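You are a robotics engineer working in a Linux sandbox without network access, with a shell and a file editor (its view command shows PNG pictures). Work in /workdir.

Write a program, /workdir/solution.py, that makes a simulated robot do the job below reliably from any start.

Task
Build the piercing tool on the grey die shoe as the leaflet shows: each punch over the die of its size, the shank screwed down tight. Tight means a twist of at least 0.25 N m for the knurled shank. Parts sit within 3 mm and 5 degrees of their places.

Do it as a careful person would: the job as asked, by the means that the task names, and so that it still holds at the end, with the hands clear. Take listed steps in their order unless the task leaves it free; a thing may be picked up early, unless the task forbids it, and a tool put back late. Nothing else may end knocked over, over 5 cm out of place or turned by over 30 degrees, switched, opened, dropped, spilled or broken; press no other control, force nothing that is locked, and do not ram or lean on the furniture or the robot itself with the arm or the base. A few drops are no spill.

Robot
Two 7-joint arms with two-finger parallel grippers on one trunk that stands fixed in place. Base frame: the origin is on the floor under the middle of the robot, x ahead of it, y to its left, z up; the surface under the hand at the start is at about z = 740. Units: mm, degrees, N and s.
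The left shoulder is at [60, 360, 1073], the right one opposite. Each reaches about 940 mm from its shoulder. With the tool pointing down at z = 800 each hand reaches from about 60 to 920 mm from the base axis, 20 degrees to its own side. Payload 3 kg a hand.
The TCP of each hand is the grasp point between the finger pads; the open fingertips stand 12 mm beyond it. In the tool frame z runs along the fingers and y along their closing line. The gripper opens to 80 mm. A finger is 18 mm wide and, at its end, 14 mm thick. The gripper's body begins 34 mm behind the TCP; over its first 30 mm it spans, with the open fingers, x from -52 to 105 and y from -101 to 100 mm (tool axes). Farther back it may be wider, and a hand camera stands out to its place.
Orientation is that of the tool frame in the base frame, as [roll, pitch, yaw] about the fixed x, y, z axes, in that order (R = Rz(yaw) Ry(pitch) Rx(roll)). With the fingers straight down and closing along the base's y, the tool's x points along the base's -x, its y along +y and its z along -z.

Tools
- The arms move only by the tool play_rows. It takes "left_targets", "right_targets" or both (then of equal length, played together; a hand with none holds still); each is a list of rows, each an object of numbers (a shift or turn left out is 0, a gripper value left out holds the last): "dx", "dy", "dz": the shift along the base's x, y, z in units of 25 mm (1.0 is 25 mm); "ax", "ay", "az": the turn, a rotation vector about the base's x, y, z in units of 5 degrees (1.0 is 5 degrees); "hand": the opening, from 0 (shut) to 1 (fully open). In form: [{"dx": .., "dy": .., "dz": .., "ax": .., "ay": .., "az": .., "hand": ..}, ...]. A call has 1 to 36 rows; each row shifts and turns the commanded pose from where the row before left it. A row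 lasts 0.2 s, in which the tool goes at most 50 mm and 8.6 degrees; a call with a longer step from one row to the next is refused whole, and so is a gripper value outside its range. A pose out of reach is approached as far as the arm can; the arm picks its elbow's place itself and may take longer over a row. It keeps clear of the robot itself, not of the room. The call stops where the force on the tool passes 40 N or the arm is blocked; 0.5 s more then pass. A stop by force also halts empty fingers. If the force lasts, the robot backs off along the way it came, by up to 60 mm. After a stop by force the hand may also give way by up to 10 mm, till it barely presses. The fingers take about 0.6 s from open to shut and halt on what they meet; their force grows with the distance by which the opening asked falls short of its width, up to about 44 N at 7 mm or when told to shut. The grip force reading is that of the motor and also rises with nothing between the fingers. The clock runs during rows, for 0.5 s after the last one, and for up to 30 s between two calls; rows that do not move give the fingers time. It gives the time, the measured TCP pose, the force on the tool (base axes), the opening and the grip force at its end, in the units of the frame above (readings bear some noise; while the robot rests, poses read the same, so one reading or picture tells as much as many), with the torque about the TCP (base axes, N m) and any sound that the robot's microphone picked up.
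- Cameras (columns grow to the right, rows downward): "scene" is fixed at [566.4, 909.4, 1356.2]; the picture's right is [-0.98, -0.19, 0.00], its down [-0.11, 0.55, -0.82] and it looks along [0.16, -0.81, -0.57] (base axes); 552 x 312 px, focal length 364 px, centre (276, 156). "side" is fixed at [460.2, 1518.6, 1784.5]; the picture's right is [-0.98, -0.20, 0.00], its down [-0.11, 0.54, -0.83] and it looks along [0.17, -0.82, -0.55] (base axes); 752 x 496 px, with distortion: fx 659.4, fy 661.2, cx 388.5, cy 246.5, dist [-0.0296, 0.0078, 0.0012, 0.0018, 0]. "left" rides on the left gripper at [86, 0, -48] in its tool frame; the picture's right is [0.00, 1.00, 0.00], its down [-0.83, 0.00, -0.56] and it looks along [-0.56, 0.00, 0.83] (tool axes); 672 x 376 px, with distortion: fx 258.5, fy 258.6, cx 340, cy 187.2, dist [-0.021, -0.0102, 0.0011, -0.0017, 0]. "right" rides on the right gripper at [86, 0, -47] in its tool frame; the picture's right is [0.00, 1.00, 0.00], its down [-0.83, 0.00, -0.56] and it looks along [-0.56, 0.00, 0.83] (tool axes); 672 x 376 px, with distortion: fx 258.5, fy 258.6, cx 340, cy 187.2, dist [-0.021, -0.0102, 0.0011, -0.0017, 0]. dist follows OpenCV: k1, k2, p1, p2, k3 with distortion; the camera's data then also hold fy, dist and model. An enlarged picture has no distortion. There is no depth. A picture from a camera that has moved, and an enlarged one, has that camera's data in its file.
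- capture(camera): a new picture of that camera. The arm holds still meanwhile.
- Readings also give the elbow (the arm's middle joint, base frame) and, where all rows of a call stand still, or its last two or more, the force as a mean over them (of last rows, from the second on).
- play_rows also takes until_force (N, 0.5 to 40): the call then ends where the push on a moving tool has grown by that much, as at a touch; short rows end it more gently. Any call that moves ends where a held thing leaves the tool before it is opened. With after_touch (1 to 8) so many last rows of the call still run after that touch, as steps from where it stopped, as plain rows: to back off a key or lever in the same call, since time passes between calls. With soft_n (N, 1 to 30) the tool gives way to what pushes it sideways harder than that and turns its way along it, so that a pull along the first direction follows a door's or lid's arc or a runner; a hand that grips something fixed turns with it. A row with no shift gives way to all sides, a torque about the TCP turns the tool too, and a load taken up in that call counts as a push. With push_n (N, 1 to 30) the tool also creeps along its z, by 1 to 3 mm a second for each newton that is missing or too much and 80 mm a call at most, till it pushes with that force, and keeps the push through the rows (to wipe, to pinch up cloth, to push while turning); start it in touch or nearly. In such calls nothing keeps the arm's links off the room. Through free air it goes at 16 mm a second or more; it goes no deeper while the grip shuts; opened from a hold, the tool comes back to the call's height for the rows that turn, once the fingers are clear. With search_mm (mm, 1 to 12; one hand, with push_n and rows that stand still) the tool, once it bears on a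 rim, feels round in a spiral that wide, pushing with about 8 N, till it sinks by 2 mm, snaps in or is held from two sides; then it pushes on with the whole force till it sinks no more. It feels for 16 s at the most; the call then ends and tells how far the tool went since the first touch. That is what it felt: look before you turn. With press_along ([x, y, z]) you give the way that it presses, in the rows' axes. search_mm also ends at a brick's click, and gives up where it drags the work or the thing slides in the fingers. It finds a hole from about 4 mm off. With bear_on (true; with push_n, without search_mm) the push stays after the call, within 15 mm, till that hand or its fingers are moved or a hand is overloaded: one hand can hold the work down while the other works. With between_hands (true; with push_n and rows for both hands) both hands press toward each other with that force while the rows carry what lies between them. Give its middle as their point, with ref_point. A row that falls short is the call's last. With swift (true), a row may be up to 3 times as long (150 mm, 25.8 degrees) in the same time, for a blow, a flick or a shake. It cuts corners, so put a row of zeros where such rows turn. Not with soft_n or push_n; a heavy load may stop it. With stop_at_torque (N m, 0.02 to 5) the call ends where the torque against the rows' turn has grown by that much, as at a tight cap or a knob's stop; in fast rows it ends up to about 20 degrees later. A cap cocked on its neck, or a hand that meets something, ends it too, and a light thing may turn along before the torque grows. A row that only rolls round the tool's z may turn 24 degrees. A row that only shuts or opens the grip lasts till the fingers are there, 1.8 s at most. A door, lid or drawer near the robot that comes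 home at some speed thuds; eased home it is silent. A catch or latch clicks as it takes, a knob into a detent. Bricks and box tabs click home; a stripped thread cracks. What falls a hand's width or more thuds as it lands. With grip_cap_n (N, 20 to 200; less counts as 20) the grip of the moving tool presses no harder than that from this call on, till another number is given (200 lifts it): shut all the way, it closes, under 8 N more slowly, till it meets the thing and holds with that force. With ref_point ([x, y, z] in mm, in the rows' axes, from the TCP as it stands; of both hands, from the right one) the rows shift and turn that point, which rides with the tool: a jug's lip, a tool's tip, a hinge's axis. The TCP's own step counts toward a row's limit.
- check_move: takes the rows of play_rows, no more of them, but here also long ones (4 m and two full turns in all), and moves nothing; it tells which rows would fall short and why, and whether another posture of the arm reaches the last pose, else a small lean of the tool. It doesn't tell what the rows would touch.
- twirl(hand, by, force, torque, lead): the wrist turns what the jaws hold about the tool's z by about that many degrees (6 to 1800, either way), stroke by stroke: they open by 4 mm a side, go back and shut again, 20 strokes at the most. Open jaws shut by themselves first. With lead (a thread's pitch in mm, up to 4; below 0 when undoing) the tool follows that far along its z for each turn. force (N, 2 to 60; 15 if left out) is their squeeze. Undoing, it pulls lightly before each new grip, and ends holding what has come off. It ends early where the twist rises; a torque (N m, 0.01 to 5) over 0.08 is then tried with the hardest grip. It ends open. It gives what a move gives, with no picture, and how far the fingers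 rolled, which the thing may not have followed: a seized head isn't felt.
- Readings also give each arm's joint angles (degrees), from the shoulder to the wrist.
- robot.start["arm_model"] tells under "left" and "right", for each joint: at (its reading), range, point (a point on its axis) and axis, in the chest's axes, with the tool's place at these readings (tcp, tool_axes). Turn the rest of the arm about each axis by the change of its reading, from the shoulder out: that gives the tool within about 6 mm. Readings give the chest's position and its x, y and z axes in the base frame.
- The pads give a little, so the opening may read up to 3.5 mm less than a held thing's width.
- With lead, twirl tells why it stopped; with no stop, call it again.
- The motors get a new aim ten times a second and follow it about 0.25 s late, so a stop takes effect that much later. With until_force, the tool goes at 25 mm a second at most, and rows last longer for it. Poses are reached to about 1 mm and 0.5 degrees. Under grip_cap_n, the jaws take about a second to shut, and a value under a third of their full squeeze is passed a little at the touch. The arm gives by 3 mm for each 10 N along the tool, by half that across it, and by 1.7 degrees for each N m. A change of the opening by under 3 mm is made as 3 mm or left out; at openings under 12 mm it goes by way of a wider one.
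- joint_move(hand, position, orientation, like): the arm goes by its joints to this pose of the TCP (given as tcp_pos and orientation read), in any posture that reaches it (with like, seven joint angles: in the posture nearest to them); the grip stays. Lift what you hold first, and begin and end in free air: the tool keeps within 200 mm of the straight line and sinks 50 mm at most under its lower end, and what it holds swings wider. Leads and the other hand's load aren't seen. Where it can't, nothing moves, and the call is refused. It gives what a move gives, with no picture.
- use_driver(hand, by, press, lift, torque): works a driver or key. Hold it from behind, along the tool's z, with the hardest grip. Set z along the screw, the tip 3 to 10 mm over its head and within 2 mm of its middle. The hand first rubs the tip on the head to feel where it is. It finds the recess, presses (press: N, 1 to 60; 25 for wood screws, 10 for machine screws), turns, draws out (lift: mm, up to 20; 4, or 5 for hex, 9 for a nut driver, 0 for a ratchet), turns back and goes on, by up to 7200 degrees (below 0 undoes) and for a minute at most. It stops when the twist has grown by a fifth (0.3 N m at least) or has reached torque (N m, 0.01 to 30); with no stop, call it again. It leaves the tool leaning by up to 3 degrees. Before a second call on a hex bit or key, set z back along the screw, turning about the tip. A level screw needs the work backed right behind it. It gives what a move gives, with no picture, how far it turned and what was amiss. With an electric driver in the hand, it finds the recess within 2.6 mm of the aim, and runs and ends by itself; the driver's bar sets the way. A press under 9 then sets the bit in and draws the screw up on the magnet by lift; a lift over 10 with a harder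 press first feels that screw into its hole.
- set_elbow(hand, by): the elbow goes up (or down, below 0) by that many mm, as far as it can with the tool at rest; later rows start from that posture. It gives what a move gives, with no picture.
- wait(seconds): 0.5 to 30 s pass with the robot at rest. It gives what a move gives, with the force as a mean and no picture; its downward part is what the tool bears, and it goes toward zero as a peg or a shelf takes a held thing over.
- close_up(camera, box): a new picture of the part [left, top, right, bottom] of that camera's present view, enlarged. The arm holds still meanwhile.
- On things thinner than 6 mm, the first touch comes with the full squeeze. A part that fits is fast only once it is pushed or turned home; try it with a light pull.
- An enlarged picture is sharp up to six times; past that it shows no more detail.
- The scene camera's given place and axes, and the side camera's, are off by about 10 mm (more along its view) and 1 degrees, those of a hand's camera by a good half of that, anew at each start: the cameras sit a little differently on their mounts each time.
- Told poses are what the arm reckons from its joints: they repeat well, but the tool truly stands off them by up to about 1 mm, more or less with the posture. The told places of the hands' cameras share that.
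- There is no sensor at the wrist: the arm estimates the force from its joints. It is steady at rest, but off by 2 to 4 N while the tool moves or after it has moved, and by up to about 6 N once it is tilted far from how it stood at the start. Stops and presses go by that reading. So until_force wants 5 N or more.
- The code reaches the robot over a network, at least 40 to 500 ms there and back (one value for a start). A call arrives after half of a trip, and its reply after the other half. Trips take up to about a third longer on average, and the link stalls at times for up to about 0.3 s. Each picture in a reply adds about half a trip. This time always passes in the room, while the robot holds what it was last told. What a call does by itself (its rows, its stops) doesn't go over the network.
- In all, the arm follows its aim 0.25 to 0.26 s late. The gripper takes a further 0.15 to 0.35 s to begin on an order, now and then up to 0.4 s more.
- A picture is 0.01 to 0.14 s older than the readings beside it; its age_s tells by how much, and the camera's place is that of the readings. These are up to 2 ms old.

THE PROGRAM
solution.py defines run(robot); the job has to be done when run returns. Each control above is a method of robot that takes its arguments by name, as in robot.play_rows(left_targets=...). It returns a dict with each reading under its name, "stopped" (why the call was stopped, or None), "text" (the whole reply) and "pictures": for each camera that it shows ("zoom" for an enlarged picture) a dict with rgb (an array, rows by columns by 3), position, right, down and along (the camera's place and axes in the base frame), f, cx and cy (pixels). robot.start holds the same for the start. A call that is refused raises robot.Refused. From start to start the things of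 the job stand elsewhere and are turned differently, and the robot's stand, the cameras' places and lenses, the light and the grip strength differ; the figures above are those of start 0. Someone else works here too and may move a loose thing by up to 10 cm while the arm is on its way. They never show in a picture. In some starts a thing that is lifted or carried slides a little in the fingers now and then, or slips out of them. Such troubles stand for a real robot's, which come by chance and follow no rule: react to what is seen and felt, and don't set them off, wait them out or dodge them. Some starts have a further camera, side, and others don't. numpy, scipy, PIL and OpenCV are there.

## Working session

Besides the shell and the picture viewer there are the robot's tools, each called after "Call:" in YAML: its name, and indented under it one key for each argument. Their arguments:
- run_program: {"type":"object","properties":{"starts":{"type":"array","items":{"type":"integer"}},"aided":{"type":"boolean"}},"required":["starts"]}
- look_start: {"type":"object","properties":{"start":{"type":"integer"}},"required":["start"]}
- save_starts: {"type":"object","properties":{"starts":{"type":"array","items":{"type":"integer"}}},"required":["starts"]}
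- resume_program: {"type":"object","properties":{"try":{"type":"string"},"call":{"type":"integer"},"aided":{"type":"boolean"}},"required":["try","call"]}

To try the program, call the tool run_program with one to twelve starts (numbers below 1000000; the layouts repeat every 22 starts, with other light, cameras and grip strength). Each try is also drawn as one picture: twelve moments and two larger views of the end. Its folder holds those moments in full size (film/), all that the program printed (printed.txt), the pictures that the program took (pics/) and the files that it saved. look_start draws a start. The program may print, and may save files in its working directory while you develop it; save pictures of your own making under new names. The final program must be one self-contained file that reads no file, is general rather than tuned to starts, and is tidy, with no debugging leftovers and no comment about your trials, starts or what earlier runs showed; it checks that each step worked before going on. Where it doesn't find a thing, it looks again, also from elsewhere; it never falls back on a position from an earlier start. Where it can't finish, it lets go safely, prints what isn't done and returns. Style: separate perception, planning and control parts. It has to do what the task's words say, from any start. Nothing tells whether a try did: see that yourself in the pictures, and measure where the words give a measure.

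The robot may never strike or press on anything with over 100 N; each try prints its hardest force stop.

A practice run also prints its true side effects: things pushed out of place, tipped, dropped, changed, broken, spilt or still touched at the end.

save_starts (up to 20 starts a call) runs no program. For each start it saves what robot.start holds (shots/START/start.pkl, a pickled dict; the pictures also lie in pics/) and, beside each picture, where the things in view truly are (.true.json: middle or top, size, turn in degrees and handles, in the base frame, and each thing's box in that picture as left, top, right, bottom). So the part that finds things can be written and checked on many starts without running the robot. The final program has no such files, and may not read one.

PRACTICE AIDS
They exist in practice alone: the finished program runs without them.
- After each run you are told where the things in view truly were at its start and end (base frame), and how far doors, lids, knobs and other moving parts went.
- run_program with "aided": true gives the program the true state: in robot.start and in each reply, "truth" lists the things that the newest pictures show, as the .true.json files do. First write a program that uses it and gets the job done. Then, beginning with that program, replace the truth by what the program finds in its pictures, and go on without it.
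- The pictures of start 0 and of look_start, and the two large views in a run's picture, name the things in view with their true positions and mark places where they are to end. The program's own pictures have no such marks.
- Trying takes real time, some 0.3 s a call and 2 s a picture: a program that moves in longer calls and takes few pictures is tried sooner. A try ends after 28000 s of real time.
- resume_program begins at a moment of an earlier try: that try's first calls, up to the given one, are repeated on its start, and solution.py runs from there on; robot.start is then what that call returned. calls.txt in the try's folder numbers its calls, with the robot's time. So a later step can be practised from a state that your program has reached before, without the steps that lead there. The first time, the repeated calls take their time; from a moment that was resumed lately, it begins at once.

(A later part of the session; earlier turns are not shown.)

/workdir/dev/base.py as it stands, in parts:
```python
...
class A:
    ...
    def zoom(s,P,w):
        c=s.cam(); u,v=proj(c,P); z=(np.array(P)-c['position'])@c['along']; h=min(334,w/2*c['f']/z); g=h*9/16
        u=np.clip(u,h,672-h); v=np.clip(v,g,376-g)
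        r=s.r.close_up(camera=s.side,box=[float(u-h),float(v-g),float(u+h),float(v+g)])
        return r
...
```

Call:
run_program:
  starts: [244,245,246,247,248,249,250,251,252,253,254,256]

```text
start 244: the program ran to its end; ended at 831 s after 453 calls; force stops 1, the hardest at 40 N; side effects: none; picture: runs/078_start244/film.png
truly, at the start (base frame, mm): stripper plate middle [674.0, 290.0, 747.0], turned -78.0 degrees; top plate middle [778.0, 420.0, 748.0], turned -90.0 degrees; guide pillar middle [820.0, -60.0, 790.0], turned -90.0 degrees; small die button middle [702.0, -32.0, 748.0], turned -100.0 degrees; blue die spring middle [746.0, 230.0, 756.0], turned -112.0 degrees; small punch middle [820.0, -160.0, 777.0], turned -90.0 degrees; guide pillar middle [820.0, -110.0, 790.0], turned -90.0 degrees; large die button middle [639.0, -109.0, 748.0], turned -100.0 degrees; blue die spring middle [855.0, 374.0, 756.0], turned -75.0 degrees; large punch middle [820.0, -210.0, 777.0], turned -90.0 degrees; knurled shank middle [700.0, -180.0, 772.0], turned -90.0 degrees
truly, at the end (base frame, mm): stripper plate middle [790.0, 130.0, 773.0], turned -91.0 degrees; top plate middle [790.0, 130.0, 820.0], turned -92.0 degrees; guide pillar middle [791.0, 180.0, 792.0], turned -66.0 degrees; small die button middle [790.0, 145.0, 758.0], turned -90.0 degrees; blue die spring middle [789.0, 80.0, 796.0], turned -83.0 degrees; small punch middle [791.0, 145.0, 804.0], turned -62.0 degrees; guide pillar middle [789.0, 80.0, 792.0], turned -76.0 degrees; large die button middle [790.0, 115.0, 758.0], turned -80.0 degrees; blue die spring middle [791.0, 180.0, 796.0], turned -96.0 degrees; large punch middle [789.0, 115.0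, 804.0], turned -75.0 degrees; knurled shank middle [790.0, 130.0, 847.0], turned -26.0 degrees
Trying again to fit the stripper plate: the left arm was stopped: stopped in row 5 (left hand): the held thing left the tool; the commanded pose is now the measured one.
The shank is tightened with 0.58 N m.
The piercing tool is built and its shank is tight.

start 245: the program ran to its end; ended at 761 s after 421 calls; force stops 0; side effects: none; picture: runs/078_start245/film.png
truly, at the start (base frame, mm): stripper plate middle [617.0, 345.0, 747.0], turned -68.0 degrees; top plate middle [729.0, 333.0, 748.0], turned -112.0 degrees; guide pillar middle [820.0, -60.0, 790.0], turned -90.0 degrees; small die button middle [721.0, 55.0, 748.0], turned -84.0 degrees; blue die spring middle [865.0, 316.0, 756.0], turned -56.0 degrees; small punch middle [820.0, -160.0, 777.0], turned -90.0 degrees; guide pillar middle [820.0, -110.0, 790.0], turned -90.0 degrees; large die button middle [698.0, -15.0, 748.0], turned -90.0 degrees; blue die spring middle [823.0, 434.0, 756.0], turned -64.0 degrees; large punch middle [820.0, -210.0, 777.0], turned -90.0 degrees; knurled shank middle [700.0, -180.0, 772.0], turned -90.0 degrees
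truly, at the end (base frame, mm): stripper plate middle [790.0, 130.0, 773.0], turned -91.0 degrees; top plate middle [790.0, 130.0, 820.0], turned -92.0 degrees; guide pillar middle [791.0, 180.0, 792.0], turned -71.0 degrees; small die button middle [790.0, 145.0, 758.0], turned -90.0 degrees; blue die spring middle [791.0, 180.0, 796.0], turned -66.0 degrees; small punch middle [790.0, 145.0, 804.0], turned -65.0 degrees; guide pillar middle [789.0, 80.0, 792.0], turned -80.0 degrees; large die button middle [790.0, 115.0, 758.0], turned -79.0 degrees; blue die spring middle [789.0, 80.0, 796.0], turned -91.0 degrees; large punch middle [789.0, 115.0, 804.0], turned -76.0 degrees; knurled shank middle [790.0, 130.0, 847.0], turned -23.0 degrees
The shank is tightened with 0.52 N m.
The piercing tool is built and its shank is tight.

start 246: the program ran to its end; ended at 853 s after 435 calls; force stops 0; side effects: none; picture: runs/078_start246/film.png
truly, at the start (base frame, mm): stripper plate middle [671.0, 412.0, 747.0], turned -111.0 degrees; top plate middle [766.0, 322.0, 748.0], turned -89.0 degrees; guide pillar middle [820.0, -60.0, 790.0], turned -90.0 degrees; small die button middle [631.0, 78.0, 748.0], turned -90.0 degrees; blue die spring middle [848.0, 302.0, 756.0], turned -108.0 degrees; small punch middle [820.0, -160.0, 777.0], turned -90.0 degrees; guide pillar middle [820.0, -110.0, 790.0], turned -90.0 degrees; large die button middle [724.0, 26.0, 748.0], turned -95.0 degrees; blue die spring middle [857.0, 429.0, 756.0], turned -112.0 degrees; large punch middle [820.0, -210.0, 777.0], turned -90.0 degrees; knurled shank middle [700.0, -180.0, 772.0], turned -90.0 degrees
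truly, at the end (base frame, mm): stripper plate middle [790.0, 129.0, 773.0], turned -91.0 degrees; top plate middle [790.0, 130.0, 820.0], turned -92.0 degrees; guide pillar middle [791.0, 180.0, 792.0], turned -69.0 degrees; small die button middle [790.0, 145.0, 758.0], turned -83.0 degrees; blue die spring middle [789.0, 80.0, 796.0], turned -126.0 degrees; small punch middle [790.0, 145.0, 804.0], turned -61.0 degrees; guide pillar middle [789.0, 80.0, 792.0], turned -77.0 degrees; large die button middle [790.0, 115.0, 758.0], turned -107.0 degrees; blue die spring middle [791.0, 180.0, 796.0], turned -129.0 degrees; large punch middle [789.0, 115.0, 804.0], turned -79.0 degrees; knurled shank middle [790.0, 130.0, 847.0], turned -22.0 degrees
The shank is tightened with 0.53 N m.
The piercing tool is built and its shank is tight.

start 247: the program ran to its end; ended at 720 s after 428 calls; force stops 0; side effects: none; picture: runs/078_start247/film.png
truly, at the start (base frame, mm): stripper plate middle [674.0, 410.0, 747.0], turned -80.0 degrees; top plate middle [702.0, 250.0, 748.0], turned -57.0 degrees; guide pillar middle [820.0, -60.0, 790.0], turned -90.0 degrees; small die button middle [613.0, -23.0, 748.0], turned -102.0 degrees; blue die spring middle [827.0, 319.0, 756.0], turned -75.0 degrees; small punch middle [820.0, -160.0, 777.0], turned -90.0 degrees; guide pillar middle [820.0, -110.0, 790.0], turned -90.0 degrees; large die button middle [585.0, 23.0, 748.0], turned -96.0 degrees; blue die spring middle [750.0, 442.0, 756.0], turned -112.0 degrees; large punch middle [820.0, -210.0, 777.0], turned -90.0 degrees; knurled shank middle [700.0, -180.0, 772.0], turned -90.0 degrees
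truly, at the end (base frame, mm): stripper plate middle [790.0, 130.0, 773.0], turned -91.0 degrees; top plate middle [790.0, 130.0, 820.0], turned -92.0 degrees; guide pillar middle [791.0, 180.0, 792.0], turned -73.0 degrees; small die button middle [790.0, 145.0, 758.0], turned -87.0 degrees; blue die spring middle [791.0, 180.0, 796.0], turned -93.0 degrees; small punch middle [790.0, 145.0, 804.0], turned -64.0 degrees; guide pillar middle [789.0, 80.0, 792.0], turned -78.0 degrees; large die button middle [790.0, 115.0, 758.0], turned -83.0 degrees; blue die spring middle [789.0, 80.0, 796.0], turned -140.0 degrees; large punch middle [789.0, 115.0, 804.0], turned -75.0 degrees; knurled shank middle [790.0, 130.0, 847.0], turned -25.0 degrees
The shank is tightened with 0.58 N m.
The piercing tool is built and its shank is tight.

start 248: the program ran to its end; ended at 826 s after 418 calls; force stops 0; side effects: none; picture: runs/078_start248/film.png
truly, at the start (base frame, mm): stripper plate middle [670.0, 391.0, 747.0], turned -71.0 degrees; top plate middle [771.0, 313.0, 748.0], turned -90.0 degrees; guide pillar middle [820.0, -60.0, 790.0], turned -90.0 degrees; small die button middle [663.0, -88.0, 748.0], turned -124.0 degrees; blue die spring middle [845.0, 270.0, 756.0], turned -54.0 degrees; small punch middle [820.0, -160.0, 777.0], turned -90.0 degrees; guide pillar middle [820.0, -110.0, 790.0], turned -90.0 degrees; large die button middle [770.0, -109.0, 748.0], turned -116.0 degrees; blue die spring middle [840.0, 454.0, 756.0], turned -72.0 degrees; large punch middle [820.0, -210.0, 777.0], turned -90.0 degrees; knurled shank middle [700.0, -180.0, 772.0], turned -90.0 degrees
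truly, at the end (base frame, mm): stripper plate middle [790.0, 130.0, 773.0], turned -91.0 degrees; top plate middle [790.0, 129.0, 820.0], turned -92.0 degrees; guide pillar middle [791.0, 179.0, 792.0], turned -67.0 degrees; small die button middle [790.0, 145.0, 758.0], turned -104.0 degrees; blue die spring middle [791.0, 180.0, 796.0], turned -66.0 degrees; small punch middle [790.0, 145.0, 804.0], turned -56.0 degrees; guide pillar middle [789.0, 80.0, 792.0], turned -77.0 degrees; large die button middle [790.0, 115.0, 758.0], turned -95.0 degrees; blue die spring middle [789.0, 79.0, 796.0], turned -101.0 degrees; large punch middle [789.0, 115.0, 804.0], turned -81.0 degrees; knurled shank middle [790.0, 129.0, 847.0], turned -19.0 degrees
The shank is tightened with 0.55 N m.
The piercing tool is built and its shank is tight.

start 249: the program ran to its end; ended at 870 s after 466 calls; force stops 0; side effects: none; picture: runs/078_start249/film.png
truly, at the start (base frame, mm): stripper plate middle [654.0, 273.0, 747.0], turned -89.0 degrees; top plate middle [769.0, 418.0, 748.0], turned -109.0 degrees; guide pillar middle [820.0, -60.0, 790.0], turned -90.0 degrees; small die button middle [765.0, -25.0, 748.0], turned -101.0 degrees; blue die spring middle [814.0, 276.0, 756.0], turned -100.0 degrees; small punch middle [820.0, -160.0, 777.0], turned -90.0 degrees; guide pillar middle [820.0, -110.0, 790.0], turned -90.0 degrees; large die button middle [667.0, -66.0, 748.0], turned -93.0 degrees; blue die spring middle [862.0, 382.0, 756.0], turned -74.0 degrees; large punch middle [820.0, -210.0, 777.0], turned -90.0 degrees; knurled shank middle [700.0, -180.0, 772.0], turned -90.0 degrees
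truly, at the end (base frame, mm): stripper plate middle [790.0, 130.0, 773.0], turned -91.0 degrees; top plate middle [790.0, 130.0, 820.0], turned -92.0 degrees; guide pillar middle [791.0, 180.0, 792.0], turned -71.0 degrees; small die button middle [790.0, 145.0, 758.0], turned -113.0 degrees; blue die spring middle [789.0, 80.0, 796.0], turned -144.0 degrees; small punch middle [791.0, 145.0, 804.0], turned -67.0 degrees; guide pillar middle [789.0, 80.0, 792.0], turned -76.0 degrees; large die button middle [790.0, 115.0, 758.0], turned -81.0 degrees; blue die spring middle [791.0, 180.0, 796.0], turned -96.0 degrees; large punch middle [789.0, 115.0, 804.0], turned -77.0 degrees; knurled shank middle [790.0, 130.0, 847.0], turned -28.0 degrees
Trying again to fit the small die button: no hand can take the small die button.
Trying again to fit the top plate: the top plate is not where it was.
The shank is tightened with 0.38 N m.
The piercing tool is built and its shank is tight.

start 250: the program ran to its end; ended at 828 s after 452 calls; force stops 0; side effects: none; picture: runs/078_start250/film.png
truly, at the start (base frame, mm): stripper plate middle [614.0, 370.0, 747.0], turned -79.0 degrees; top plate middle [724.0, 372.0, 748.0], turned -109.0 degrees; guide pillar middle [820.0, -60.0, 790.0], turned -90.0 degrees; small die button middle [692.0, -57.0, 748.0], turned -83.0 degrees; blue die spring middle [866.0, 316.0, 756.0], turned -71.0 degrees; small punch middle [820.0, -160.0, 777.0], turned -90.0 degrees; guide pillar middle [820.0, -110.0, 790.0], turned -90.0 degrees; large die button middle [601.0, 58.0, 748.0], turned -80.0 degrees; blue die spring middle [825.0, 429.0, 756.0], turned -84.0 degrees; large punch middle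 [820.0, -210.0, 777.0], turned -90.0 degrees; knurled shank middle [700.0, -180.0, 772.0], turned -90.0 degrees
truly, at the end (base frame, mm): stripper plate middle [790.0, 129.0, 773.0], turned -91.0 degrees; top plate middle [790.0, 130.0, 820.0], turned -92.0 degrees; guide pillar middle [791.0, 179.0, 792.0], turned -67.0 degrees; small die button middle [790.0, 145.0, 758.0], turned -72.0 degrees; blue die spring middle [791.0, 179.0, 796.0], turned -79.0 degrees; small punch middle [791.0, 145.0, 804.0], turned -59.0 degrees; guide pillar middle [789.0, 80.0, 792.0], turned -65.0 degrees; large die button middle [790.0, 115.0, 758.0], turned -72.0 degrees; blue die spring middle [789.0, 79.0, 796.0], turned 12.0 degrees; large punch middle [789.0, 115.0, 804.0], turned -80.0 degrees; knurled shank middle [790.0, 130.0, 847.0], turned -28.0 degrees
Trying again to fit the large punch: the right arm was stopped: stopped in row 5 (right hand): the held thing left the tool; the commanded pose is now the measured one.
The shank is tightened with 0.61 N m.
The piercing tool is built and its shank is tight.

start 251: the program ran to its end; ended at 775 s after 438 calls; force stops 1, the hardest at 40 N; side effects: none; picture: runs/078_start251/film.png
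truly, at the start (base frame, mm): stripper plate middle [599.0, 323.0, 747.0], turned -91.0 degrees; top plate middle [739.0, 289.0, 748.0], turned -122.0 degrees; guide pillar middle [820.0, -60.0, 790.0], turned -90.0 degrees; small die button middle [710.0, 85.0, 748.0], turned -101.0 degrees; blue die spring middle [854.0, 305.0, 756.0], turned -126.0 degrees; small punch middle [820.0, -160.0, 777.0], turned -90.0 degrees; guide pillar middle [820.0, -110.0, 790.0], turned -90.0 degrees; large die button middle [737.0, -8.0, 748.0], turned -59.0 degrees; blue die spring middle [800.0, 429.0, 756.0], turned -64.0 degrees; large punch middle [820.0, -210.0, 777.0], turned -90.0 degrees; knurled shank middle [700.0, -180.0, 772.0], turned -90.0 degrees
truly, at the end (base frame, mm): stripper plate middle [790.0, 129.0, 773.0], turned -91.0 degrees; top plate middle [790.0, 130.0, 820.0], turned -92.0 degrees; guide pillar middle [791.0, 180.0, 792.0], turned -70.0 degrees; small die button middle [790.0, 145.0, 758.0], turned -97.0 degrees; blue die spring middle [791.0, 179.0, 796.0], turned -144.0 degrees; small punch middle [791.0, 144.0, 804.0], turned -60.0 degrees; guide pillar middle [789.0, 79.0, 792.0], turned -76.0 degrees; large die button middle [790.0, 115.0, 758.0], turned -52.0 degrees; blue die spring middle [789.0, 79.0, 796.0], turned -90.0 degrees; large punch middle [789.0, 115.0, 804.0], turned -75.0 degrees; knurled shank middle [790.0, 130.0, 847.0], turned -14.0 degrees
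The shank is tightened with 0.48 N m.
The piercing tool is built and its shank is tight.

start 252: the program ran to its end; ended at 854 s after 454 calls; force stops 0; side effects: none; picture: runs/078_start252/film.png
truly, at the start (base frame, mm): stripper plate middle [655.0, 422.0, 747.0], turned -83.0 degrees; top plate middle [631.0, 231.0, 748.0], turned -105.0 degrees; guide pillar middle [820.0, -60.0, 790.0], turned -90.0 degrees; small die button middle [747.0, -44.0, 748.0], turned -75.0 degrees; blue die spring middle [748.0, 264.0, 756.0], turned -72.0 degrees; small punch middle [820.0, -160.0, 777.0], turned -90.0 degrees; guide pillar middle [820.0, -110.0, 790.0], turned -90.0 degrees; large die button middle [639.0, -126.0, 748.0], turned -110.0 degrees; blue die spring middle [775.0, 433.0, 756.0], turned -108.0 degrees; large punch middle [820.0, -210.0, 777.0], turned -90.0 degrees; knurled shank middle [700.0, -180.0, 772.0], turned -90.0 degrees
truly, at the end (base frame, mm): stripper plate middle [790.0, 130.0, 773.0], turned -91.0 degrees; top plate middle [790.0, 130.0, 820.0], turned -92.0 degrees; guide pillar middle [791.0, 180.0, 792.0], turned -76.0 degrees; small die button middle [790.0, 145.0, 758.0], turned -105.0 degrees; blue die spring middle [789.0, 80.0, 796.0], turned -85.0 degrees; small punch middle [791.0, 145.0, 804.0], turned -73.0 degrees; guide pillar middle [789.0, 80.0, 792.0], turned -76.0 degrees; large die button middle [790.0, 115.0, 758.0], turned -90.0 degrees; blue die spring middle [791.0, 180.0, 796.0], turned -127.0 degrees; large punch middle [789.0, 115.0, 804.0], turned -79.0 degrees; knurled shank middle [790.0, 130.0, 847.0], turned -32.0 degrees
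The shank is tightened with 0.54 N m.
The piercing tool is built and its shank is tight.

start 253: the program ran to its end; ended at 864 s after 431 calls; force stops 0; side effects: none; picture: runs/078_start253/film.png
truly, at the start (base frame, mm): stripper plate middle [632.0, 351.0, 747.0], turned -91.0 degrees; top plate middle [750.0, 369.0, 748.0], turned -110.0 degrees; guide pillar middle [820.0, -60.0, 790.0], turned -90.0 degrees; small die button middle [707.0, 56.0, 748.0], turned -70.0 degrees; blue die spring middle [853.0, 318.0, 756.0], turned -69.0 degrees; small punch middle [820.0, -160.0, 777.0], turned -90.0 degrees; guide pillar middle [820.0, -110.0, 790.0], turned -90.0 degrees; large die button middle [598.0, -2.0, 748.0], turned -104.0 degrees; blue die spring middle [862.0, 389.0, 756.0], turned -109.0 degrees; large punch middle [820.0, -210.0, 777.0], turned -90.0 degrees; knurled shank middle [700.0, -180.0, 772.0], turned -90.0 degrees
truly, at the end (base frame, mm): stripper plate middle [790.0, 129.0, 773.0], turned -91.0 degrees; top plate middle [790.0, 129.0, 820.0], turned -92.0 degrees; guide pillar middle [791.0, 179.0, 792.0], turned -68.0 degrees; small die button middle [790.0, 145.0, 758.0], turned -64.0 degrees; blue die spring middle [789.0, 79.0, 796.0], turned -117.0 degrees; small punch middle [791.0, 144.0, 804.0], turned -68.0 degrees; guide pillar middle [789.0, 79.0, 792.0], turned -75.0 degrees; large die button middle [790.0, 115.0, 758.0], turned -92.0 degrees; blue die spring middle [791.0, 180.0, 796.0], turned -123.0 degrees; large punch middle [789.0, 114.0, 804.0], turned -76.0 degrees; knurled shank middle [790.0, 129.0, 847.0], turned -26.0 degrees
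The shank is tightened with 0.58 N m.
The piercing tool is built and its shank is tight.

start 254: the program ran to its end; ended at 804 s after 450 calls; force stops 0; side effects: none; picture: runs/078_start254/film.png
truly, at the start (base frame, mm): stripper plate middle [648.0, 278.0, 747.0], turned -79.0 degrees; top plate middle [754.0, 203.0, 748.0], turned -77.0 degrees; guide pillar middle [820.0, -160.0, 790.0], turned -90.0 degrees; small die button middle [635.0, -11.0, 748.0], turned -123.0 degrees; blue die spring middle [843.0, 183.0, 756.0], turned -64.0 degrees; small punch middle [820.0, -260.0, 777.0], turned -90.0 degrees; guide pillar middle [820.0, -210.0, 790.0], turned -90.0 degrees; large die button middle [644.0, -57.0, 748.0], turned -110.0 degrees; blue die spring middle [921.0, 219.0, 756.0], turned -70.0 degrees; large punch middle [820.0, -310.0, 777.0], turned -90.0 degrees; knurled shank middle [700.0, -280.0, 772.0], turned -90.0 degrees
truly, at the end (base frame, mm): stripper plate middle [790.0, 30.0, 773.0], turned -91.0 degrees; top plate middle [790.0, 30.0, 820.0], turned -91.0 degrees; guide pillar middle [789.0, -20.0, 792.0], turned -78.0 degrees; small die button middle [790.0, 45.0, 758.0], turned -122.0 degrees; blue die spring middle [789.0, -21.0, 796.0], turned -111.0 degrees; small punch middle [790.0, 45.0, 804.0], turned -54.0 degrees; guide pillar middle [791.0, 80.0, 792.0], turned -66.0 degrees; large die button middle [790.0, 15.0, 758.0], turned -103.0 degrees; blue die spring middle [791.0, 80.0, 796.0], turned -86.0 degrees; large punch middle [789.0, 14.0, 804.0], turned -35.0 degrees; knurled shank middle [790.0, 30.0, 847.0], turned -88.0 degrees
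Trying again to fit the small die button: the left arm was stopped: stopped in row 5 (left hand): the held thing left the tool; the commanded pose is now the measured one.
Trying again to fit the stripper plate: the stripper plate is not where it was.
The shank is tightened with 0.68 N m.
The piercing tool is built and its shank is tight.

start 256: the program ran to its end; ended at 780 s after 441 calls; force stops 0; side effects: none; picture: runs/078_start256/film.png
truly, at the start (base frame, mm): stripper plate middle [646.0, 267.0, 747.0], turned -62.0 degrees; top plate middle [753.0, 298.0, 748.0], turned -101.0 degrees; guide pillar middle [820.0, -60.0, 790.0], turned -90.0 degrees; small die button middle [613.0, 5.0, 748.0], turned -91.0 degrees; blue die spring middle [856.0, 345.0, 756.0], turned -80.0 degrees; small punch middle [820.0, -160.0, 777.0], turned -90.0 degrees; guide pillar middle [820.0, -110.0, 790.0], turned -90.0 degrees; large die button middle [745.0, -30.0, 748.0], turned -76.0 degrees; blue die spring middle [769.0, 432.0, 756.0], turned -115.0 degrees; large punch middle [820.0, -210.0, 777.0], turned -90.0 degrees; knurled shank middle [700.0, -180.0, 772.0], turned -90.0 degrees
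truly, at the end (base frame, mm): stripper plate middle [790.0, 130.0, 773.0], turned -91.0 degrees; top plate middle [790.0, 130.0, 820.0], turned -91.0 degrees; guide pillar middle [790.0, 180.0, 792.0], turned -76.0 degrees; small die button middle [790.0, 145.0, 758.0], turned -69.0 degrees; blue die spring middle [791.0, 180.0, 796.0], turned -96.0 degrees; small punch middle [790.0, 145.0, 804.0], turned -56.0 degrees; guide pillar middle [790.0, 80.0, 792.0], turned -76.0 degrees; large die button middle [790.0, 115.0, 758.0], turned -68.0 degrees; blue die spring middle [789.0, 79.0, 796.0], turned -128.0 degrees; large punch middle [790.0, 115.0, 804.0], turned -77.0 degrees; knurled shank middle [790.0, 130.0, 847.0], turned -35.0 degrees
The shank is tightened with 0.60 N m.
The piercing tool is built and its shank is tight.
```

Call:
run_program:
  starts: [255,257,258,259,260,261,262,263,264,265]

```text
start 255: the program ran to its end; ended at 827 s after 431 calls; force stops 0; side effects: none; picture: runs/079_start255/film.png
truly, at the start (base frame, mm): stripper plate middle [624.0, 299.0, 747.0], turned -110.0 degrees; top plate middle [785.0, 361.0, 748.0], turned -96.0 degrees; guide pillar middle [820.0, -60.0, 790.0], turned -90.0 degrees; small die button middle [648.0, -4.0, 748.0], turned -118.0 degrees; blue die spring middle [852.0, 229.0, 756.0], turned -72.0 degrees; small punch middle [820.0, -160.0, 777.0], turned -90.0 degrees; guide pillar middle [820.0, -110.0, 790.0], turned -90.0 degrees; large die button middle [738.0, 26.0, 748.0], turned -72.0 degrees; blue die spring middle [853.0, 412.0, 756.0], turned -59.0 degrees; large punch middle [820.0, -210.0, 777.0], turned -90.0 degrees; knurled shank middle [700.0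, -180.0, 772.0], turned -90.0 degrees
truly, at the end (base frame, mm): stripper plate middle [790.0, 129.0, 773.0], turned -91.0 degrees; top plate middle [790.0, 130.0, 820.0], turned -92.0 degrees; guide pillar middle [791.0, 180.0, 792.0], turned -70.0 degrees; small die button middle [790.0, 145.0, 758.0], turned -105.0 degrees; blue die spring middle [791.0, 180.0, 796.0], turned -83.0 degrees; small punch middle [790.0, 145.0, 804.0], turned -66.0 degrees; guide pillar middle [789.0, 79.0, 792.0], turned -76.0 degrees; large die button middle [790.0, 115.0, 758.0], turned -105.0 degrees; blue die spring middle [789.0, 79.0, 796.0], turned -83.0 degrees; large punch middle [789.0, 114.0, 804.0], turned -75.0 degrees; knurled shank middle [790.0, 130.0, 847.0], turned -22.0 degrees
The shank is tightened with 0.57 N m.
The piercing tool is built and its shank is tight.

start 257: the program ran to its end; ended at 791 s after 448 calls; force stops 0; side effects: none; picture: runs/079_start257/film.png
truly, at the start (base frame, mm): stripper plate middle [633.0, 329.0, 747.0], turned -121.0 degrees; top plate middle [778.0, 377.0, 748.0], turned -68.0 degrees; guide pillar middle [820.0, -60.0, 790.0], turned -90.0 degrees; small die button middle [695.0, 64.0, 748.0], turned -107.0 degrees; blue die spring middle [788.0, 267.0, 756.0], turned -119.0 degrees; small punch middle [820.0, -160.0, 777.0], turned -90.0 degrees; guide pillar middle [820.0, -110.0, 790.0], turned -90.0 degrees; large die button middle [611.0, 33.0, 748.0], turned -65.0 degrees; blue die spring middle [862.0, 372.0, 756.0], turned -103.0 degrees; large punch middle [820.0, -210.0, 777.0], turned -90.0 degrees; knurled shank middle [700.0, -180.0, 772.0], turned -90.0 degrees
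truly, at the end (base frame, mm): stripper plate middle [790.0, 130.0, 773.0], turned -91.0 degrees; top plate middle [790.0, 130.0, 820.0], turned -91.0 degrees; guide pillar middle [790.0, 180.0, 792.0], turned -76.0 degrees; small die button middle [790.0, 145.0, 758.0], turned -158.0 degrees; blue die spring middle [789.0, 80.0, 796.0], turned -68.0 degrees; small punch middle [791.0, 145.0, 804.0], turned -59.0 degrees; guide pillar middle [789.0, 80.0, 792.0], turned -80.0 degrees; large die button middle [790.0, 115.0, 758.0], turned -36.0 degrees; blue die spring middle [791.0, 180.0, 796.0], turned -108.0 degrees; large punch middle [789.0, 115.0, 804.0], turned -81.0 degrees; knurled shank middle [790.0, 130.0, 847.0], turned -17.0 degrees; leaflet middle [1001.0, 260.0, 873.0], turned -89.0 degrees
Trying again to fit the large die button: the large die button is not where it was.
Trying again to fit the small die button: the left arm was stopped: stopped in row 3 (left hand): the held thing left the tool; the commanded pose is now the measured one.
The shank is tightened with 0.62 N m.
The piercing tool is built and its shank is tight.

start 258: the program ran to its end; ended at 871 s after 447 calls; force stops 0; side effects: none; picture: runs/079_start258/film.png
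truly, at the start (base frame, mm): stripper plate middle [629.0, 318.0, 747.0], turned -65.0 degrees; top plate middle [754.0, 403.0, 748.0], turned -103.0 degrees; guide pillar middle [820.0, -60.0, 790.0], turned -90.0 degrees; small die button middle [780.0, -44.0, 748.0], turned -112.0 degrees; blue die spring middle [821.0, 280.0, 756.0], turned -104.0 degrees; small punch middle [820.0, -160.0, 777.0], turned -90.0 degrees; guide pillar middle [820.0, -110.0, 790.0], turned -90.0 degrees; large die button middle [723.0, -17.0, 748.0], turned -120.0 degrees; blue die spring middle [832.0, 439.0, 756.0], turned -99.0 degrees; large punch middle [820.0, -210.0, 777.0], turned -90.0 degrees; knurled shank middle [700.0, -180.0, 772.0], turned -90.0 degrees
truly, at the end (base frame, mm): stripper plate middle [790.0, 130.0, 773.0], turned -91.0 degrees; top plate middle [790.0, 130.0, 820.0], turned -92.0 degrees; guide pillar middle [791.0, 180.0, 792.0], turned -75.0 degrees; small die button middle [790.0, 145.0, 758.0], turned -132.0 degrees; blue die spring middle [791.0, 180.0, 796.0], turned -140.0 degrees; small punch middle [791.0, 145.0, 804.0], turned -65.0 degrees; guide pillar middle [789.0, 80.0, 792.0], turned -76.0 degrees; large die button middle [790.0, 115.0, 758.0], turned -110.0 degrees; blue die spring middle [789.0, 80.0, 796.0], turned -127.0 degrees; large punch middle [789.0, 115.0, 804.0], turned -73.0 degrees; knurled shank middle [790.0, 130.0, 847.0], turned -24.0 degrees
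Trying again to fit the top plate: the left arm was stopped: stopped in row 5 (left hand): the held thing left the tool; the commanded pose is now the measured one.
The shank is tightened with 0.56 N m.
The piercing tool is built and its shank is tight.

start 259: the program ran to its end; ended at 794 s after 454 calls; force stops 0; side effects: none; picture: runs/079_start259/film.png
truly, at the start (base frame, mm): stripper plate middle [644.0, 282.0, 747.0], turned -86.0 degrees; top plate middle [725.0, 292.0, 748.0], turned -91.0 degrees; guide pillar middle [820.0, -60.0, 790.0], turned -90.0 degrees; small die button middle [703.0, 36.0, 748.0], turned -62.0 degrees; blue die spring middle [789.0, 327.0, 756.0], turned -72.0 degrees; small punch middle [820.0, -160.0, 777.0], turned -90.0 degrees; guide pillar middle [820.0, -110.0, 790.0], turned -90.0 degrees; large die button middle [749.0, 25.0, 748.0], turned -56.0 degrees; blue die spring middle [815.0, 449.0, 756.0], turned -117.0 degrees; large punch middle [820.0, -210.0, 777.0], turned -90.0 degrees; knurled shank middle [700.0, -180.0, 772.0], turned -90.0 degrees
truly, at the end (base frame, mm): stripper plate middle [790.0, 129.0, 773.0], turned -91.0 degrees; top plate middle [790.0, 130.0, 820.0], turned -92.0 degrees; guide pillar middle [791.0, 180.0, 792.0], turned -73.0 degrees; small die button middle [790.0, 145.0, 758.0], turned -55.0 degrees; blue die spring middle [789.0, 80.0, 796.0], turned -91.0 degrees; small punch middle [791.0, 144.0, 804.0], turned -61.0 degrees; guide pillar middle [789.0, 80.0, 792.0], turned -77.0 degrees; large die button middle [790.0, 115.0, 758.0], turned 32.0 degrees; blue die spring middle [791.0, 180.0, 796.0], turned -135.0 degrees; large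 punch middle [789.0, 114.0, 804.0], turned -76.0 degrees; knurled shank middle [790.0, 130.0, 847.0], turned -28.0 degrees
The shank is tightened with 0.60 N m.
The piercing tool is built and its shank is tight.

start 260: the program ran to its end; ended at 851 s after 435 calls; force stops 0; side effects: none; picture: runs/079_start260/film.png
truly, at the start (base frame, mm): stripper plate middle [617.0, 267.0, 747.0], turned -80.0 degrees; top plate middle [729.0, 308.0, 748.0], turned -57.0 degrees; guide pillar middle [820.0, -60.0, 790.0], turned -90.0 degrees; small die button middle [604.0, 86.0, 748.0], turned -128.0 degrees; blue die spring middle [842.0, 348.0, 756.0], turned -120.0 degrees; small punch middle [820.0, -160.0, 777.0], turned -90.0 degrees; guide pillar middle [820.0, -110.0, 790.0], turned -90.0 degrees; large die button middle [578.0, -64.0, 748.0], turned -86.0 degrees; blue die spring middle [863.0, 418.0, 756.0], turned -110.0 degrees; large punch middle [820.0, -210.0, 777.0], turned -90.0 degrees; knurled shank middle [700.0, -180.0, 772.0], turned -90.0 degrees
truly, at the end (base frame, mm): stripper plate middle [790.0, 130.0, 773.0], turned -91.0 degrees; top plate middle [790.0, 130.0, 820.0], turned -92.0 degrees; guide pillar middle [791.0, 180.0, 792.0], turned -71.0 degrees; small die button middle [790.0, 145.0, 758.0], turned -120.0 degrees; blue die spring middle [789.0, 80.0, 796.0], turned -161.0 degrees; small punch middle [791.0, 145.0, 804.0], turned -66.0 degrees; guide pillar middle [789.0, 80.0, 792.0], turned -77.0 degrees; large die button middle [790.0, 115.0, 758.0], turned -75.0 degrees; blue die spring middle [791.0, 180.0, 796.0], turned -135.0 degrees; large punch middle [789.0, 115.0, 804.0],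 turned -76.0 degrees; knurled shank middle [790.0, 130.0, 847.0], turned -23.0 degrees
Trying again to fit the large die button: the large die button is not where it was.
The shank is tightened with 0.57 N m.
The piercing tool is built and its shank is tight.

start 261: the program ran to its end; ended at 770 s after 428 calls; force stops 0; side effects: none; picture: runs/079_start261/film.png
truly, at the start (base frame, mm): stripper plate middle [652.0, 419.0, 747.0], turned -77.0 degrees; top plate middle [734.0, 298.0, 748.0], turned -89.0 degrees; guide pillar middle [820.0, -60.0, 790.0], turned -90.0 degrees; small die button middle [710.0, -36.0, 748.0], turned -85.0 degrees; blue die spring middle [827.0, 226.0, 756.0], turned -117.0 degrees; small punch middle [820.0, -160.0, 777.0], turned -90.0 degrees; guide pillar middle [820.0, -110.0, 790.0], turned -90.0 degrees; large die button middle [640.0, -83.0, 748.0], turned -84.0 degrees; blue die spring middle [814.0, 301.0, 756.0], turned -76.0 degrees; large punch middle [820.0, -210.0, 777.0], turned -90.0 degrees; knurled shank middle [700.0, -180.0, 772.0], turned -90.0 degrees
truly, at the end (base frame, mm): stripper plate middle [790.0, 130.0, 773.0], turned -91.0 degrees; top plate middle [790.0, 130.0, 820.0], turned -92.0 degrees; guide pillar middle [791.0, 180.0, 792.0], turned -65.0 degrees; small die button middle [790.0, 145.0, 758.0], turned -74.0 degrees; blue die spring middle [791.0, 180.0, 796.0], turned -168.0 degrees; small punch middle [791.0, 145.0, 804.0], turned -68.0 degrees; guide pillar middle [789.0, 80.0, 792.0], turned -78.0 degrees; large die button middle [790.0, 115.0, 758.0], turned -67.0 degrees; blue die spring middle [789.0, 80.0, 796.0], turned -63.0 degrees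; large punch middle [789.0, 115.0, 804.0], turned -80.0 degrees; knurled shank middle [790.0, 130.0, 847.0], turned -37.0 degrees
The shank is tightened with 0.66 N m.
The piercing tool is built and its shank is tight.

start 262: the program ran to its end; ended at 748 s after 421 calls; force stops 0; side effects: none; picture: runs/079_start262/film.png
truly, at the start (base frame, mm): stripper plate middle [630.0, 333.0, 747.0], turned -59.0 degrees; top plate middle [756.0, 418.0, 748.0], turned -78.0 degrees; guide pillar middle [820.0, -60.0, 790.0], turned -90.0 degrees; small die button middle [697.0, -93.0, 748.0], turned -114.0 degrees; blue die spring middle [805.0, 279.0, 756.0], turned -78.0 degrees; small punch middle [820.0, -160.0, 777.0], turned -90.0 degrees; guide pillar middle [820.0, -110.0, 790.0], turned -90.0 degrees; large die button middle [757.0, -61.0, 748.0], turned -83.0 degrees; blue die spring middle [727.0, 301.0, 756.0], turned -115.0 degrees; large punch middle [820.0, -210.0, 777.0], turned -90.0 degrees; knurled shank middle [700.0, -180.0, 772.0], turned -90.0 degrees
truly, at the end (base frame, mm): stripper plate middle [790.0, 129.0, 773.0], turned -91.0 degrees; top plate middle [790.0, 130.0, 820.0], turned -92.0 degrees; guide pillar middle [791.0, 180.0, 792.0], turned -73.0 degrees; small die button middle [790.0, 145.0, 758.0], turned -98.0 degrees; blue die spring middle [791.0, 180.0, 796.0], turned -123.0 degrees; small punch middle [791.0, 145.0, 804.0], turned -50.0 degrees; guide pillar middle [789.0, 80.0, 792.0], turned -76.0 degrees; large die button middle [790.0, 115.0, 758.0], turned -60.0 degrees; blue die spring middle [789.0, 80.0, 796.0], turned -151.0 degrees; large punch middle [789.0, 115.0, 804.0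], turned -70.0 degrees; knurled shank middle [790.0, 130.0, 847.0], turned -24.0 degrees
The shank is tightened with 0.58 N m.
The piercing tool is built and its shank is tight.

start 263: the program ran to its end; ended at 841 s after 457 calls; force stops 0; side effects: none; picture: runs/079_start263/film.png
truly, at the start (base frame, mm): stripper plate middle [638.0, 306.0, 747.0], turned -65.0 degrees; top plate middle [778.0, 406.0, 748.0], turned -69.0 degrees; guide pillar middle [820.0, -60.0, 790.0], turned -90.0 degrees; small die button middle [774.0, -79.0, 748.0], turned -124.0 degrees; blue die spring middle [747.0, 271.0, 756.0], turned -99.0 degrees; small punch middle [820.0, -160.0, 777.0], turned -90.0 degrees; guide pillar middle [820.0, -110.0, 790.0], turned -90.0 degrees; large die button middle [605.0, -98.0, 748.0], turned -86.0 degrees; blue die spring middle [861.0, 338.0, 756.0], turned -113.0 degrees; large punch middle [820.0, -210.0, 777.0], turned -90.0 degrees; knurled shank middle [700.0, -180.0, 772.0], turned -90.0 degrees
truly, at the end (base frame, mm): stripper plate middle [790.0, 130.0, 773.0], turned -91.0 degrees; top plate middle [790.0, 130.0, 820.0], turned -92.0 degrees; guide pillar middle [791.0, 180.0, 792.0], turned -73.0 degrees; small die button middle [790.0, 144.0, 758.0], turned -151.0 degrees; blue die spring middle [789.0, 79.0, 796.0], turned -112.0 degrees; small punch middle [791.0, 145.0, 804.0], turned -64.0 degrees; guide pillar middle [789.0, 79.0, 792.0], turned -76.0 degrees; large die button middle [790.0, 115.0, 758.0], turned -78.0 degrees; blue die spring middle [791.0, 180.0, 796.0], turned -121.0 degrees; large punch middle [789.0, 115.0, 804.0], turned -79.0 degrees; knurled shank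 middle [790.0, 130.0, 847.0], turned -22.0 degrees
Trying again to fit the large die button: the large die button is not where it was.
The shank is tightened with 0.50 N m.
The piercing tool is built and its shank is tight.

start 264: the program ran to its end; ended at 766 s after 434 calls; force stops 0; side effects: none; picture: runs/079_start264/film.png
truly, at the start (base frame, mm): stripper plate middle [631.0, 409.0, 747.0], turned -70.0 degrees; top plate middle [730.0, 269.0, 748.0], turned -89.0 degrees; guide pillar middle [820.0, -60.0, 790.0], turned -90.0 degrees; small die button middle [712.0, 110.0, 748.0], turned -68.0 degrees; blue die spring middle [838.0, 308.0, 756.0], turned -67.0 degrees; small punch middle [820.0, -160.0, 777.0], turned -90.0 degrees; guide pillar middle [820.0, -110.0, 790.0], turned -90.0 degrees; large die button middle [723.0, -19.0, 748.0], turned -93.0 degrees; blue die spring middle [853.0, 361.0, 756.0], turned -76.0 degrees; large punch middle [820.0, -210.0, 777.0], turned -90.0 degrees; knurled shank middle [700.0, -180.0, 772.0], turned -90.0 degrees
truly, at the end (base frame, mm): stripper plate middle [790.0, 129.0, 773.0], turned -91.0 degrees; top plate middle [790.0, 130.0, 820.0], turned -92.0 degrees; guide pillar middle [791.0, 180.0, 792.0], turned -76.0 degrees; small die button middle [790.0, 145.0, 758.0], turned -67.0 degrees; blue die spring middle [789.0, 79.0, 796.0], turned -124.0 degrees; small punch middle [791.0, 145.0, 804.0], turned -69.0 degrees; guide pillar middle [789.0, 80.0, 792.0], turned -78.0 degrees; large die button middle [790.0, 114.0, 758.0], turned -84.0 degrees; blue die spring middle [791.0, 180.0, 796.0], turned -88.0 degrees; large punch middle [789.0, 115.0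, 804.0], turned -76.0 degrees; knurled shank middle [790.0, 130.0, 847.0], turned -31.0 degrees
The shank is tightened with 0.59 N m.
The piercing tool is built and its shank is tight.

start 265: the program ran to its end; ended at 836 s after 451 calls; force stops 0; side effects: none; picture: runs/079_start265/film.png
truly, at the start (base frame, mm): stripper plate middle [617.0, 305.0, 747.0], turned -89.0 degrees; top plate middle [690.0, 331.0, 748.0], turned -88.0 degrees; guide pillar middle [820.0, -60.0, 790.0], turned -90.0 degrees; small die button middle [627.0, -33.0, 748.0], turned -118.0 degrees; blue die spring middle [743.0, 226.0, 756.0], turned -111.0 degrees; small punch middle [820.0, -160.0, 777.0], turned -90.0 degrees; guide pillar middle [820.0, -110.0, 790.0], turned -90.0 degrees; large die button middle [676.0, 32.0, 748.0], turned -117.0 degrees; blue die spring middle [856.0, 269.0, 756.0], turned -112.0 degrees; large punch middle [820.0, -210.0, 777.0], turned -90.0 degrees; knurled shank middle [700.0, -180.0, 772.0], turned -90.0 degrees
truly, at the end (base frame, mm): stripper plate middle [790.0, 129.0, 773.0], turned -91.0 degrees; top plate middle [790.0, 130.0, 820.0], turned -92.0 degrees; guide pillar middle [791.0, 180.0, 792.0], turned -69.0 degrees; small die button middle [790.0, 145.0, 758.0], turned -100.0 degrees; blue die spring middle [789.0, 80.0, 796.0], turned -90.0 degrees; small punch middle [791.0, 145.0, 804.0], turned -68.0 degrees; guide pillar middle [789.0, 80.0, 792.0], turned -77.0 degrees; large die button middle [790.0, 115.0, 758.0], turned -109.0 degrees; blue die spring middle [791.0, 179.0, 796.0], turned -167.0 degrees; large punch middle [789.0, 115.0, 804.0], turned -75.0 degrees; knurled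 shank middle [790.0, 130.0, 847.0], turned -31.0 degrees
The shank is tightened with 0.52 N m.
The piercing tool is built and its shank is tight.
```

View /workdir/runs/078_start249/film.png

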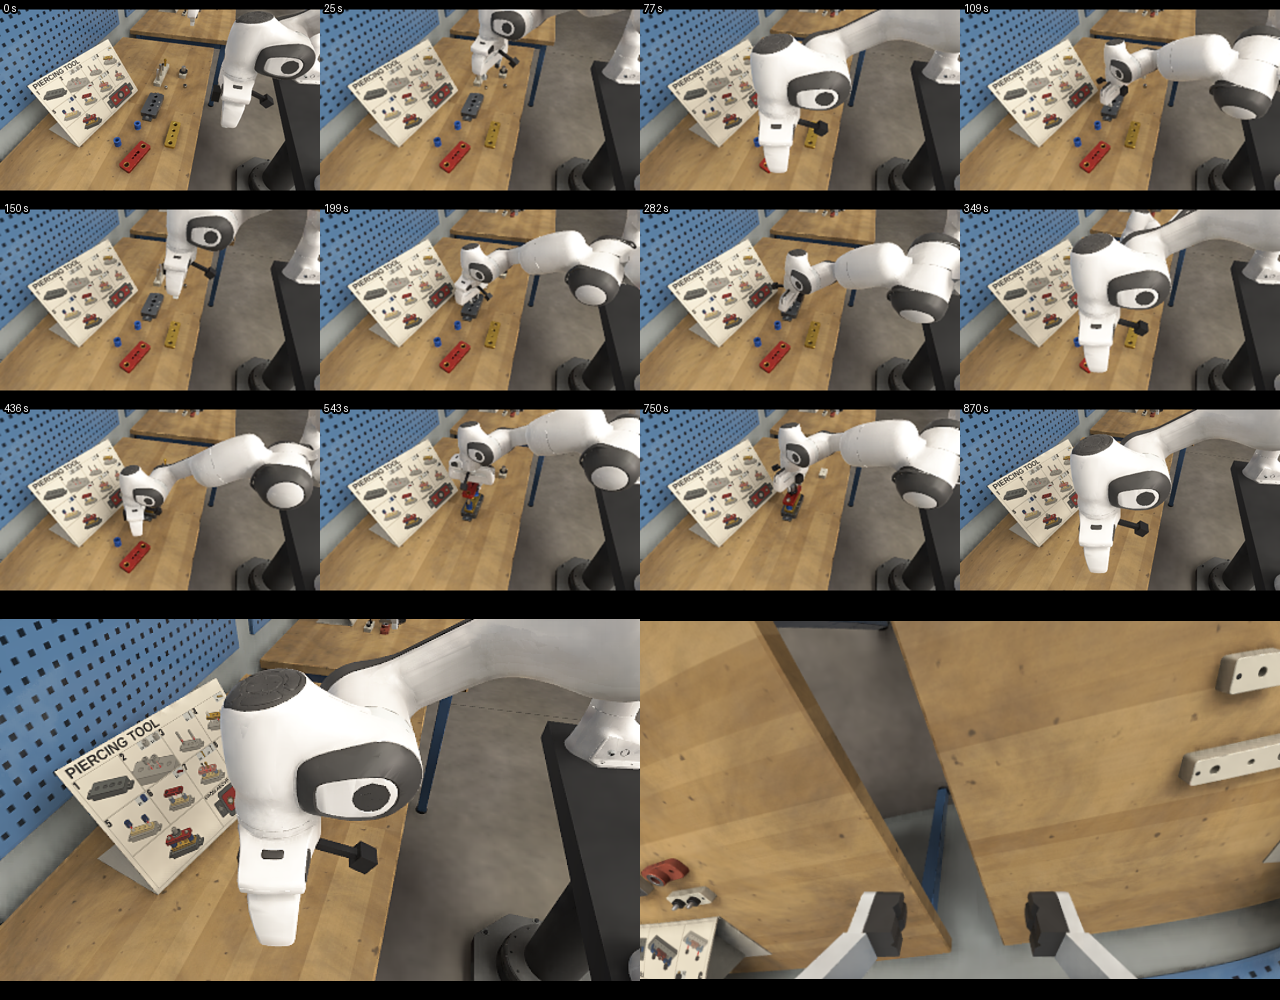

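```bash
cd /workdir && cmp solution.py runs/079_start265/solution.py && cmp solution.py runs/078_start244/solution.py && echo same; cat runs/07[89]_*/printed.txt | grep -c "left the tool"; cat runs/07[89]_*/printed.txt | grep -o "with 0\.[0-9]* N" | sort | sed -n '1p;$p'; python -c "
import cv2,numpy as np,glob
ims=[]
for r in ('078_start249','078_start254','079_start257','079_start265'):
    f=max(glob.glob(f'runs/{r}/pics/*zoom.png'),key=lambda f:int(f.split('/')[-1].split('_')[0])); ims.append(cv2.resize(cv2.imread(f),(600,338)))
cv2.imwrite('/tmp/m.png',np.vstack([np.hstack(ims[:2]),np.hstack(ims[2:])]))"
```

```text
same
5
with 0.38 N
with 0.68 N
```

View /tmp/m.png

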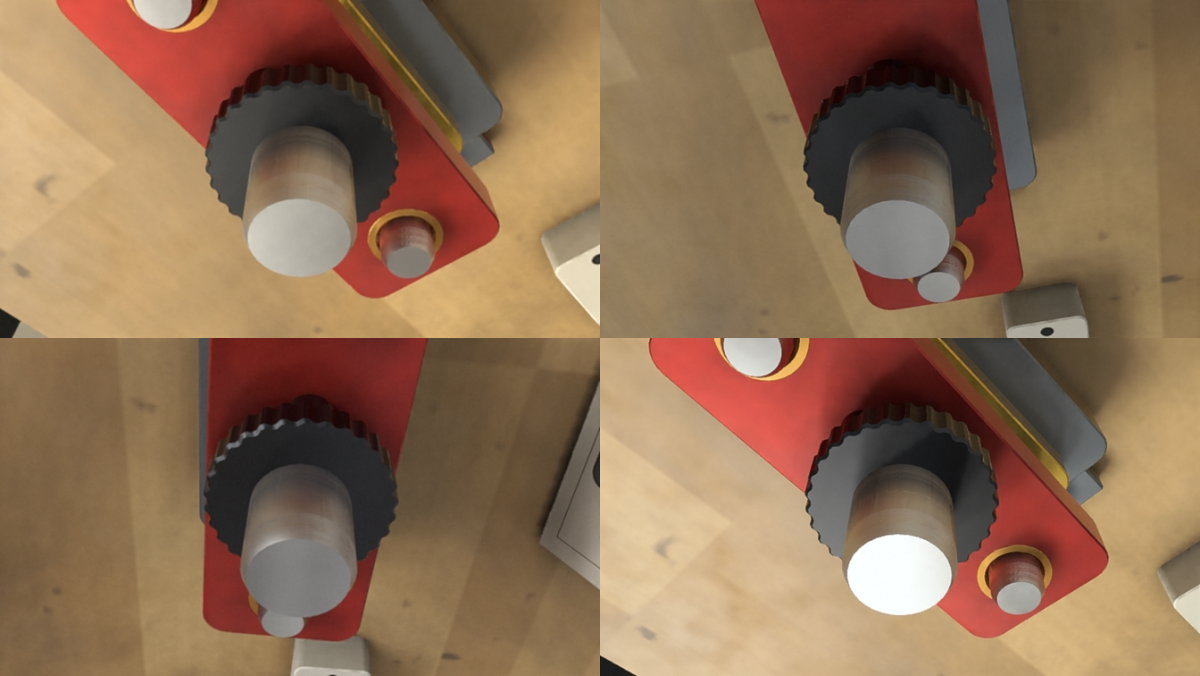

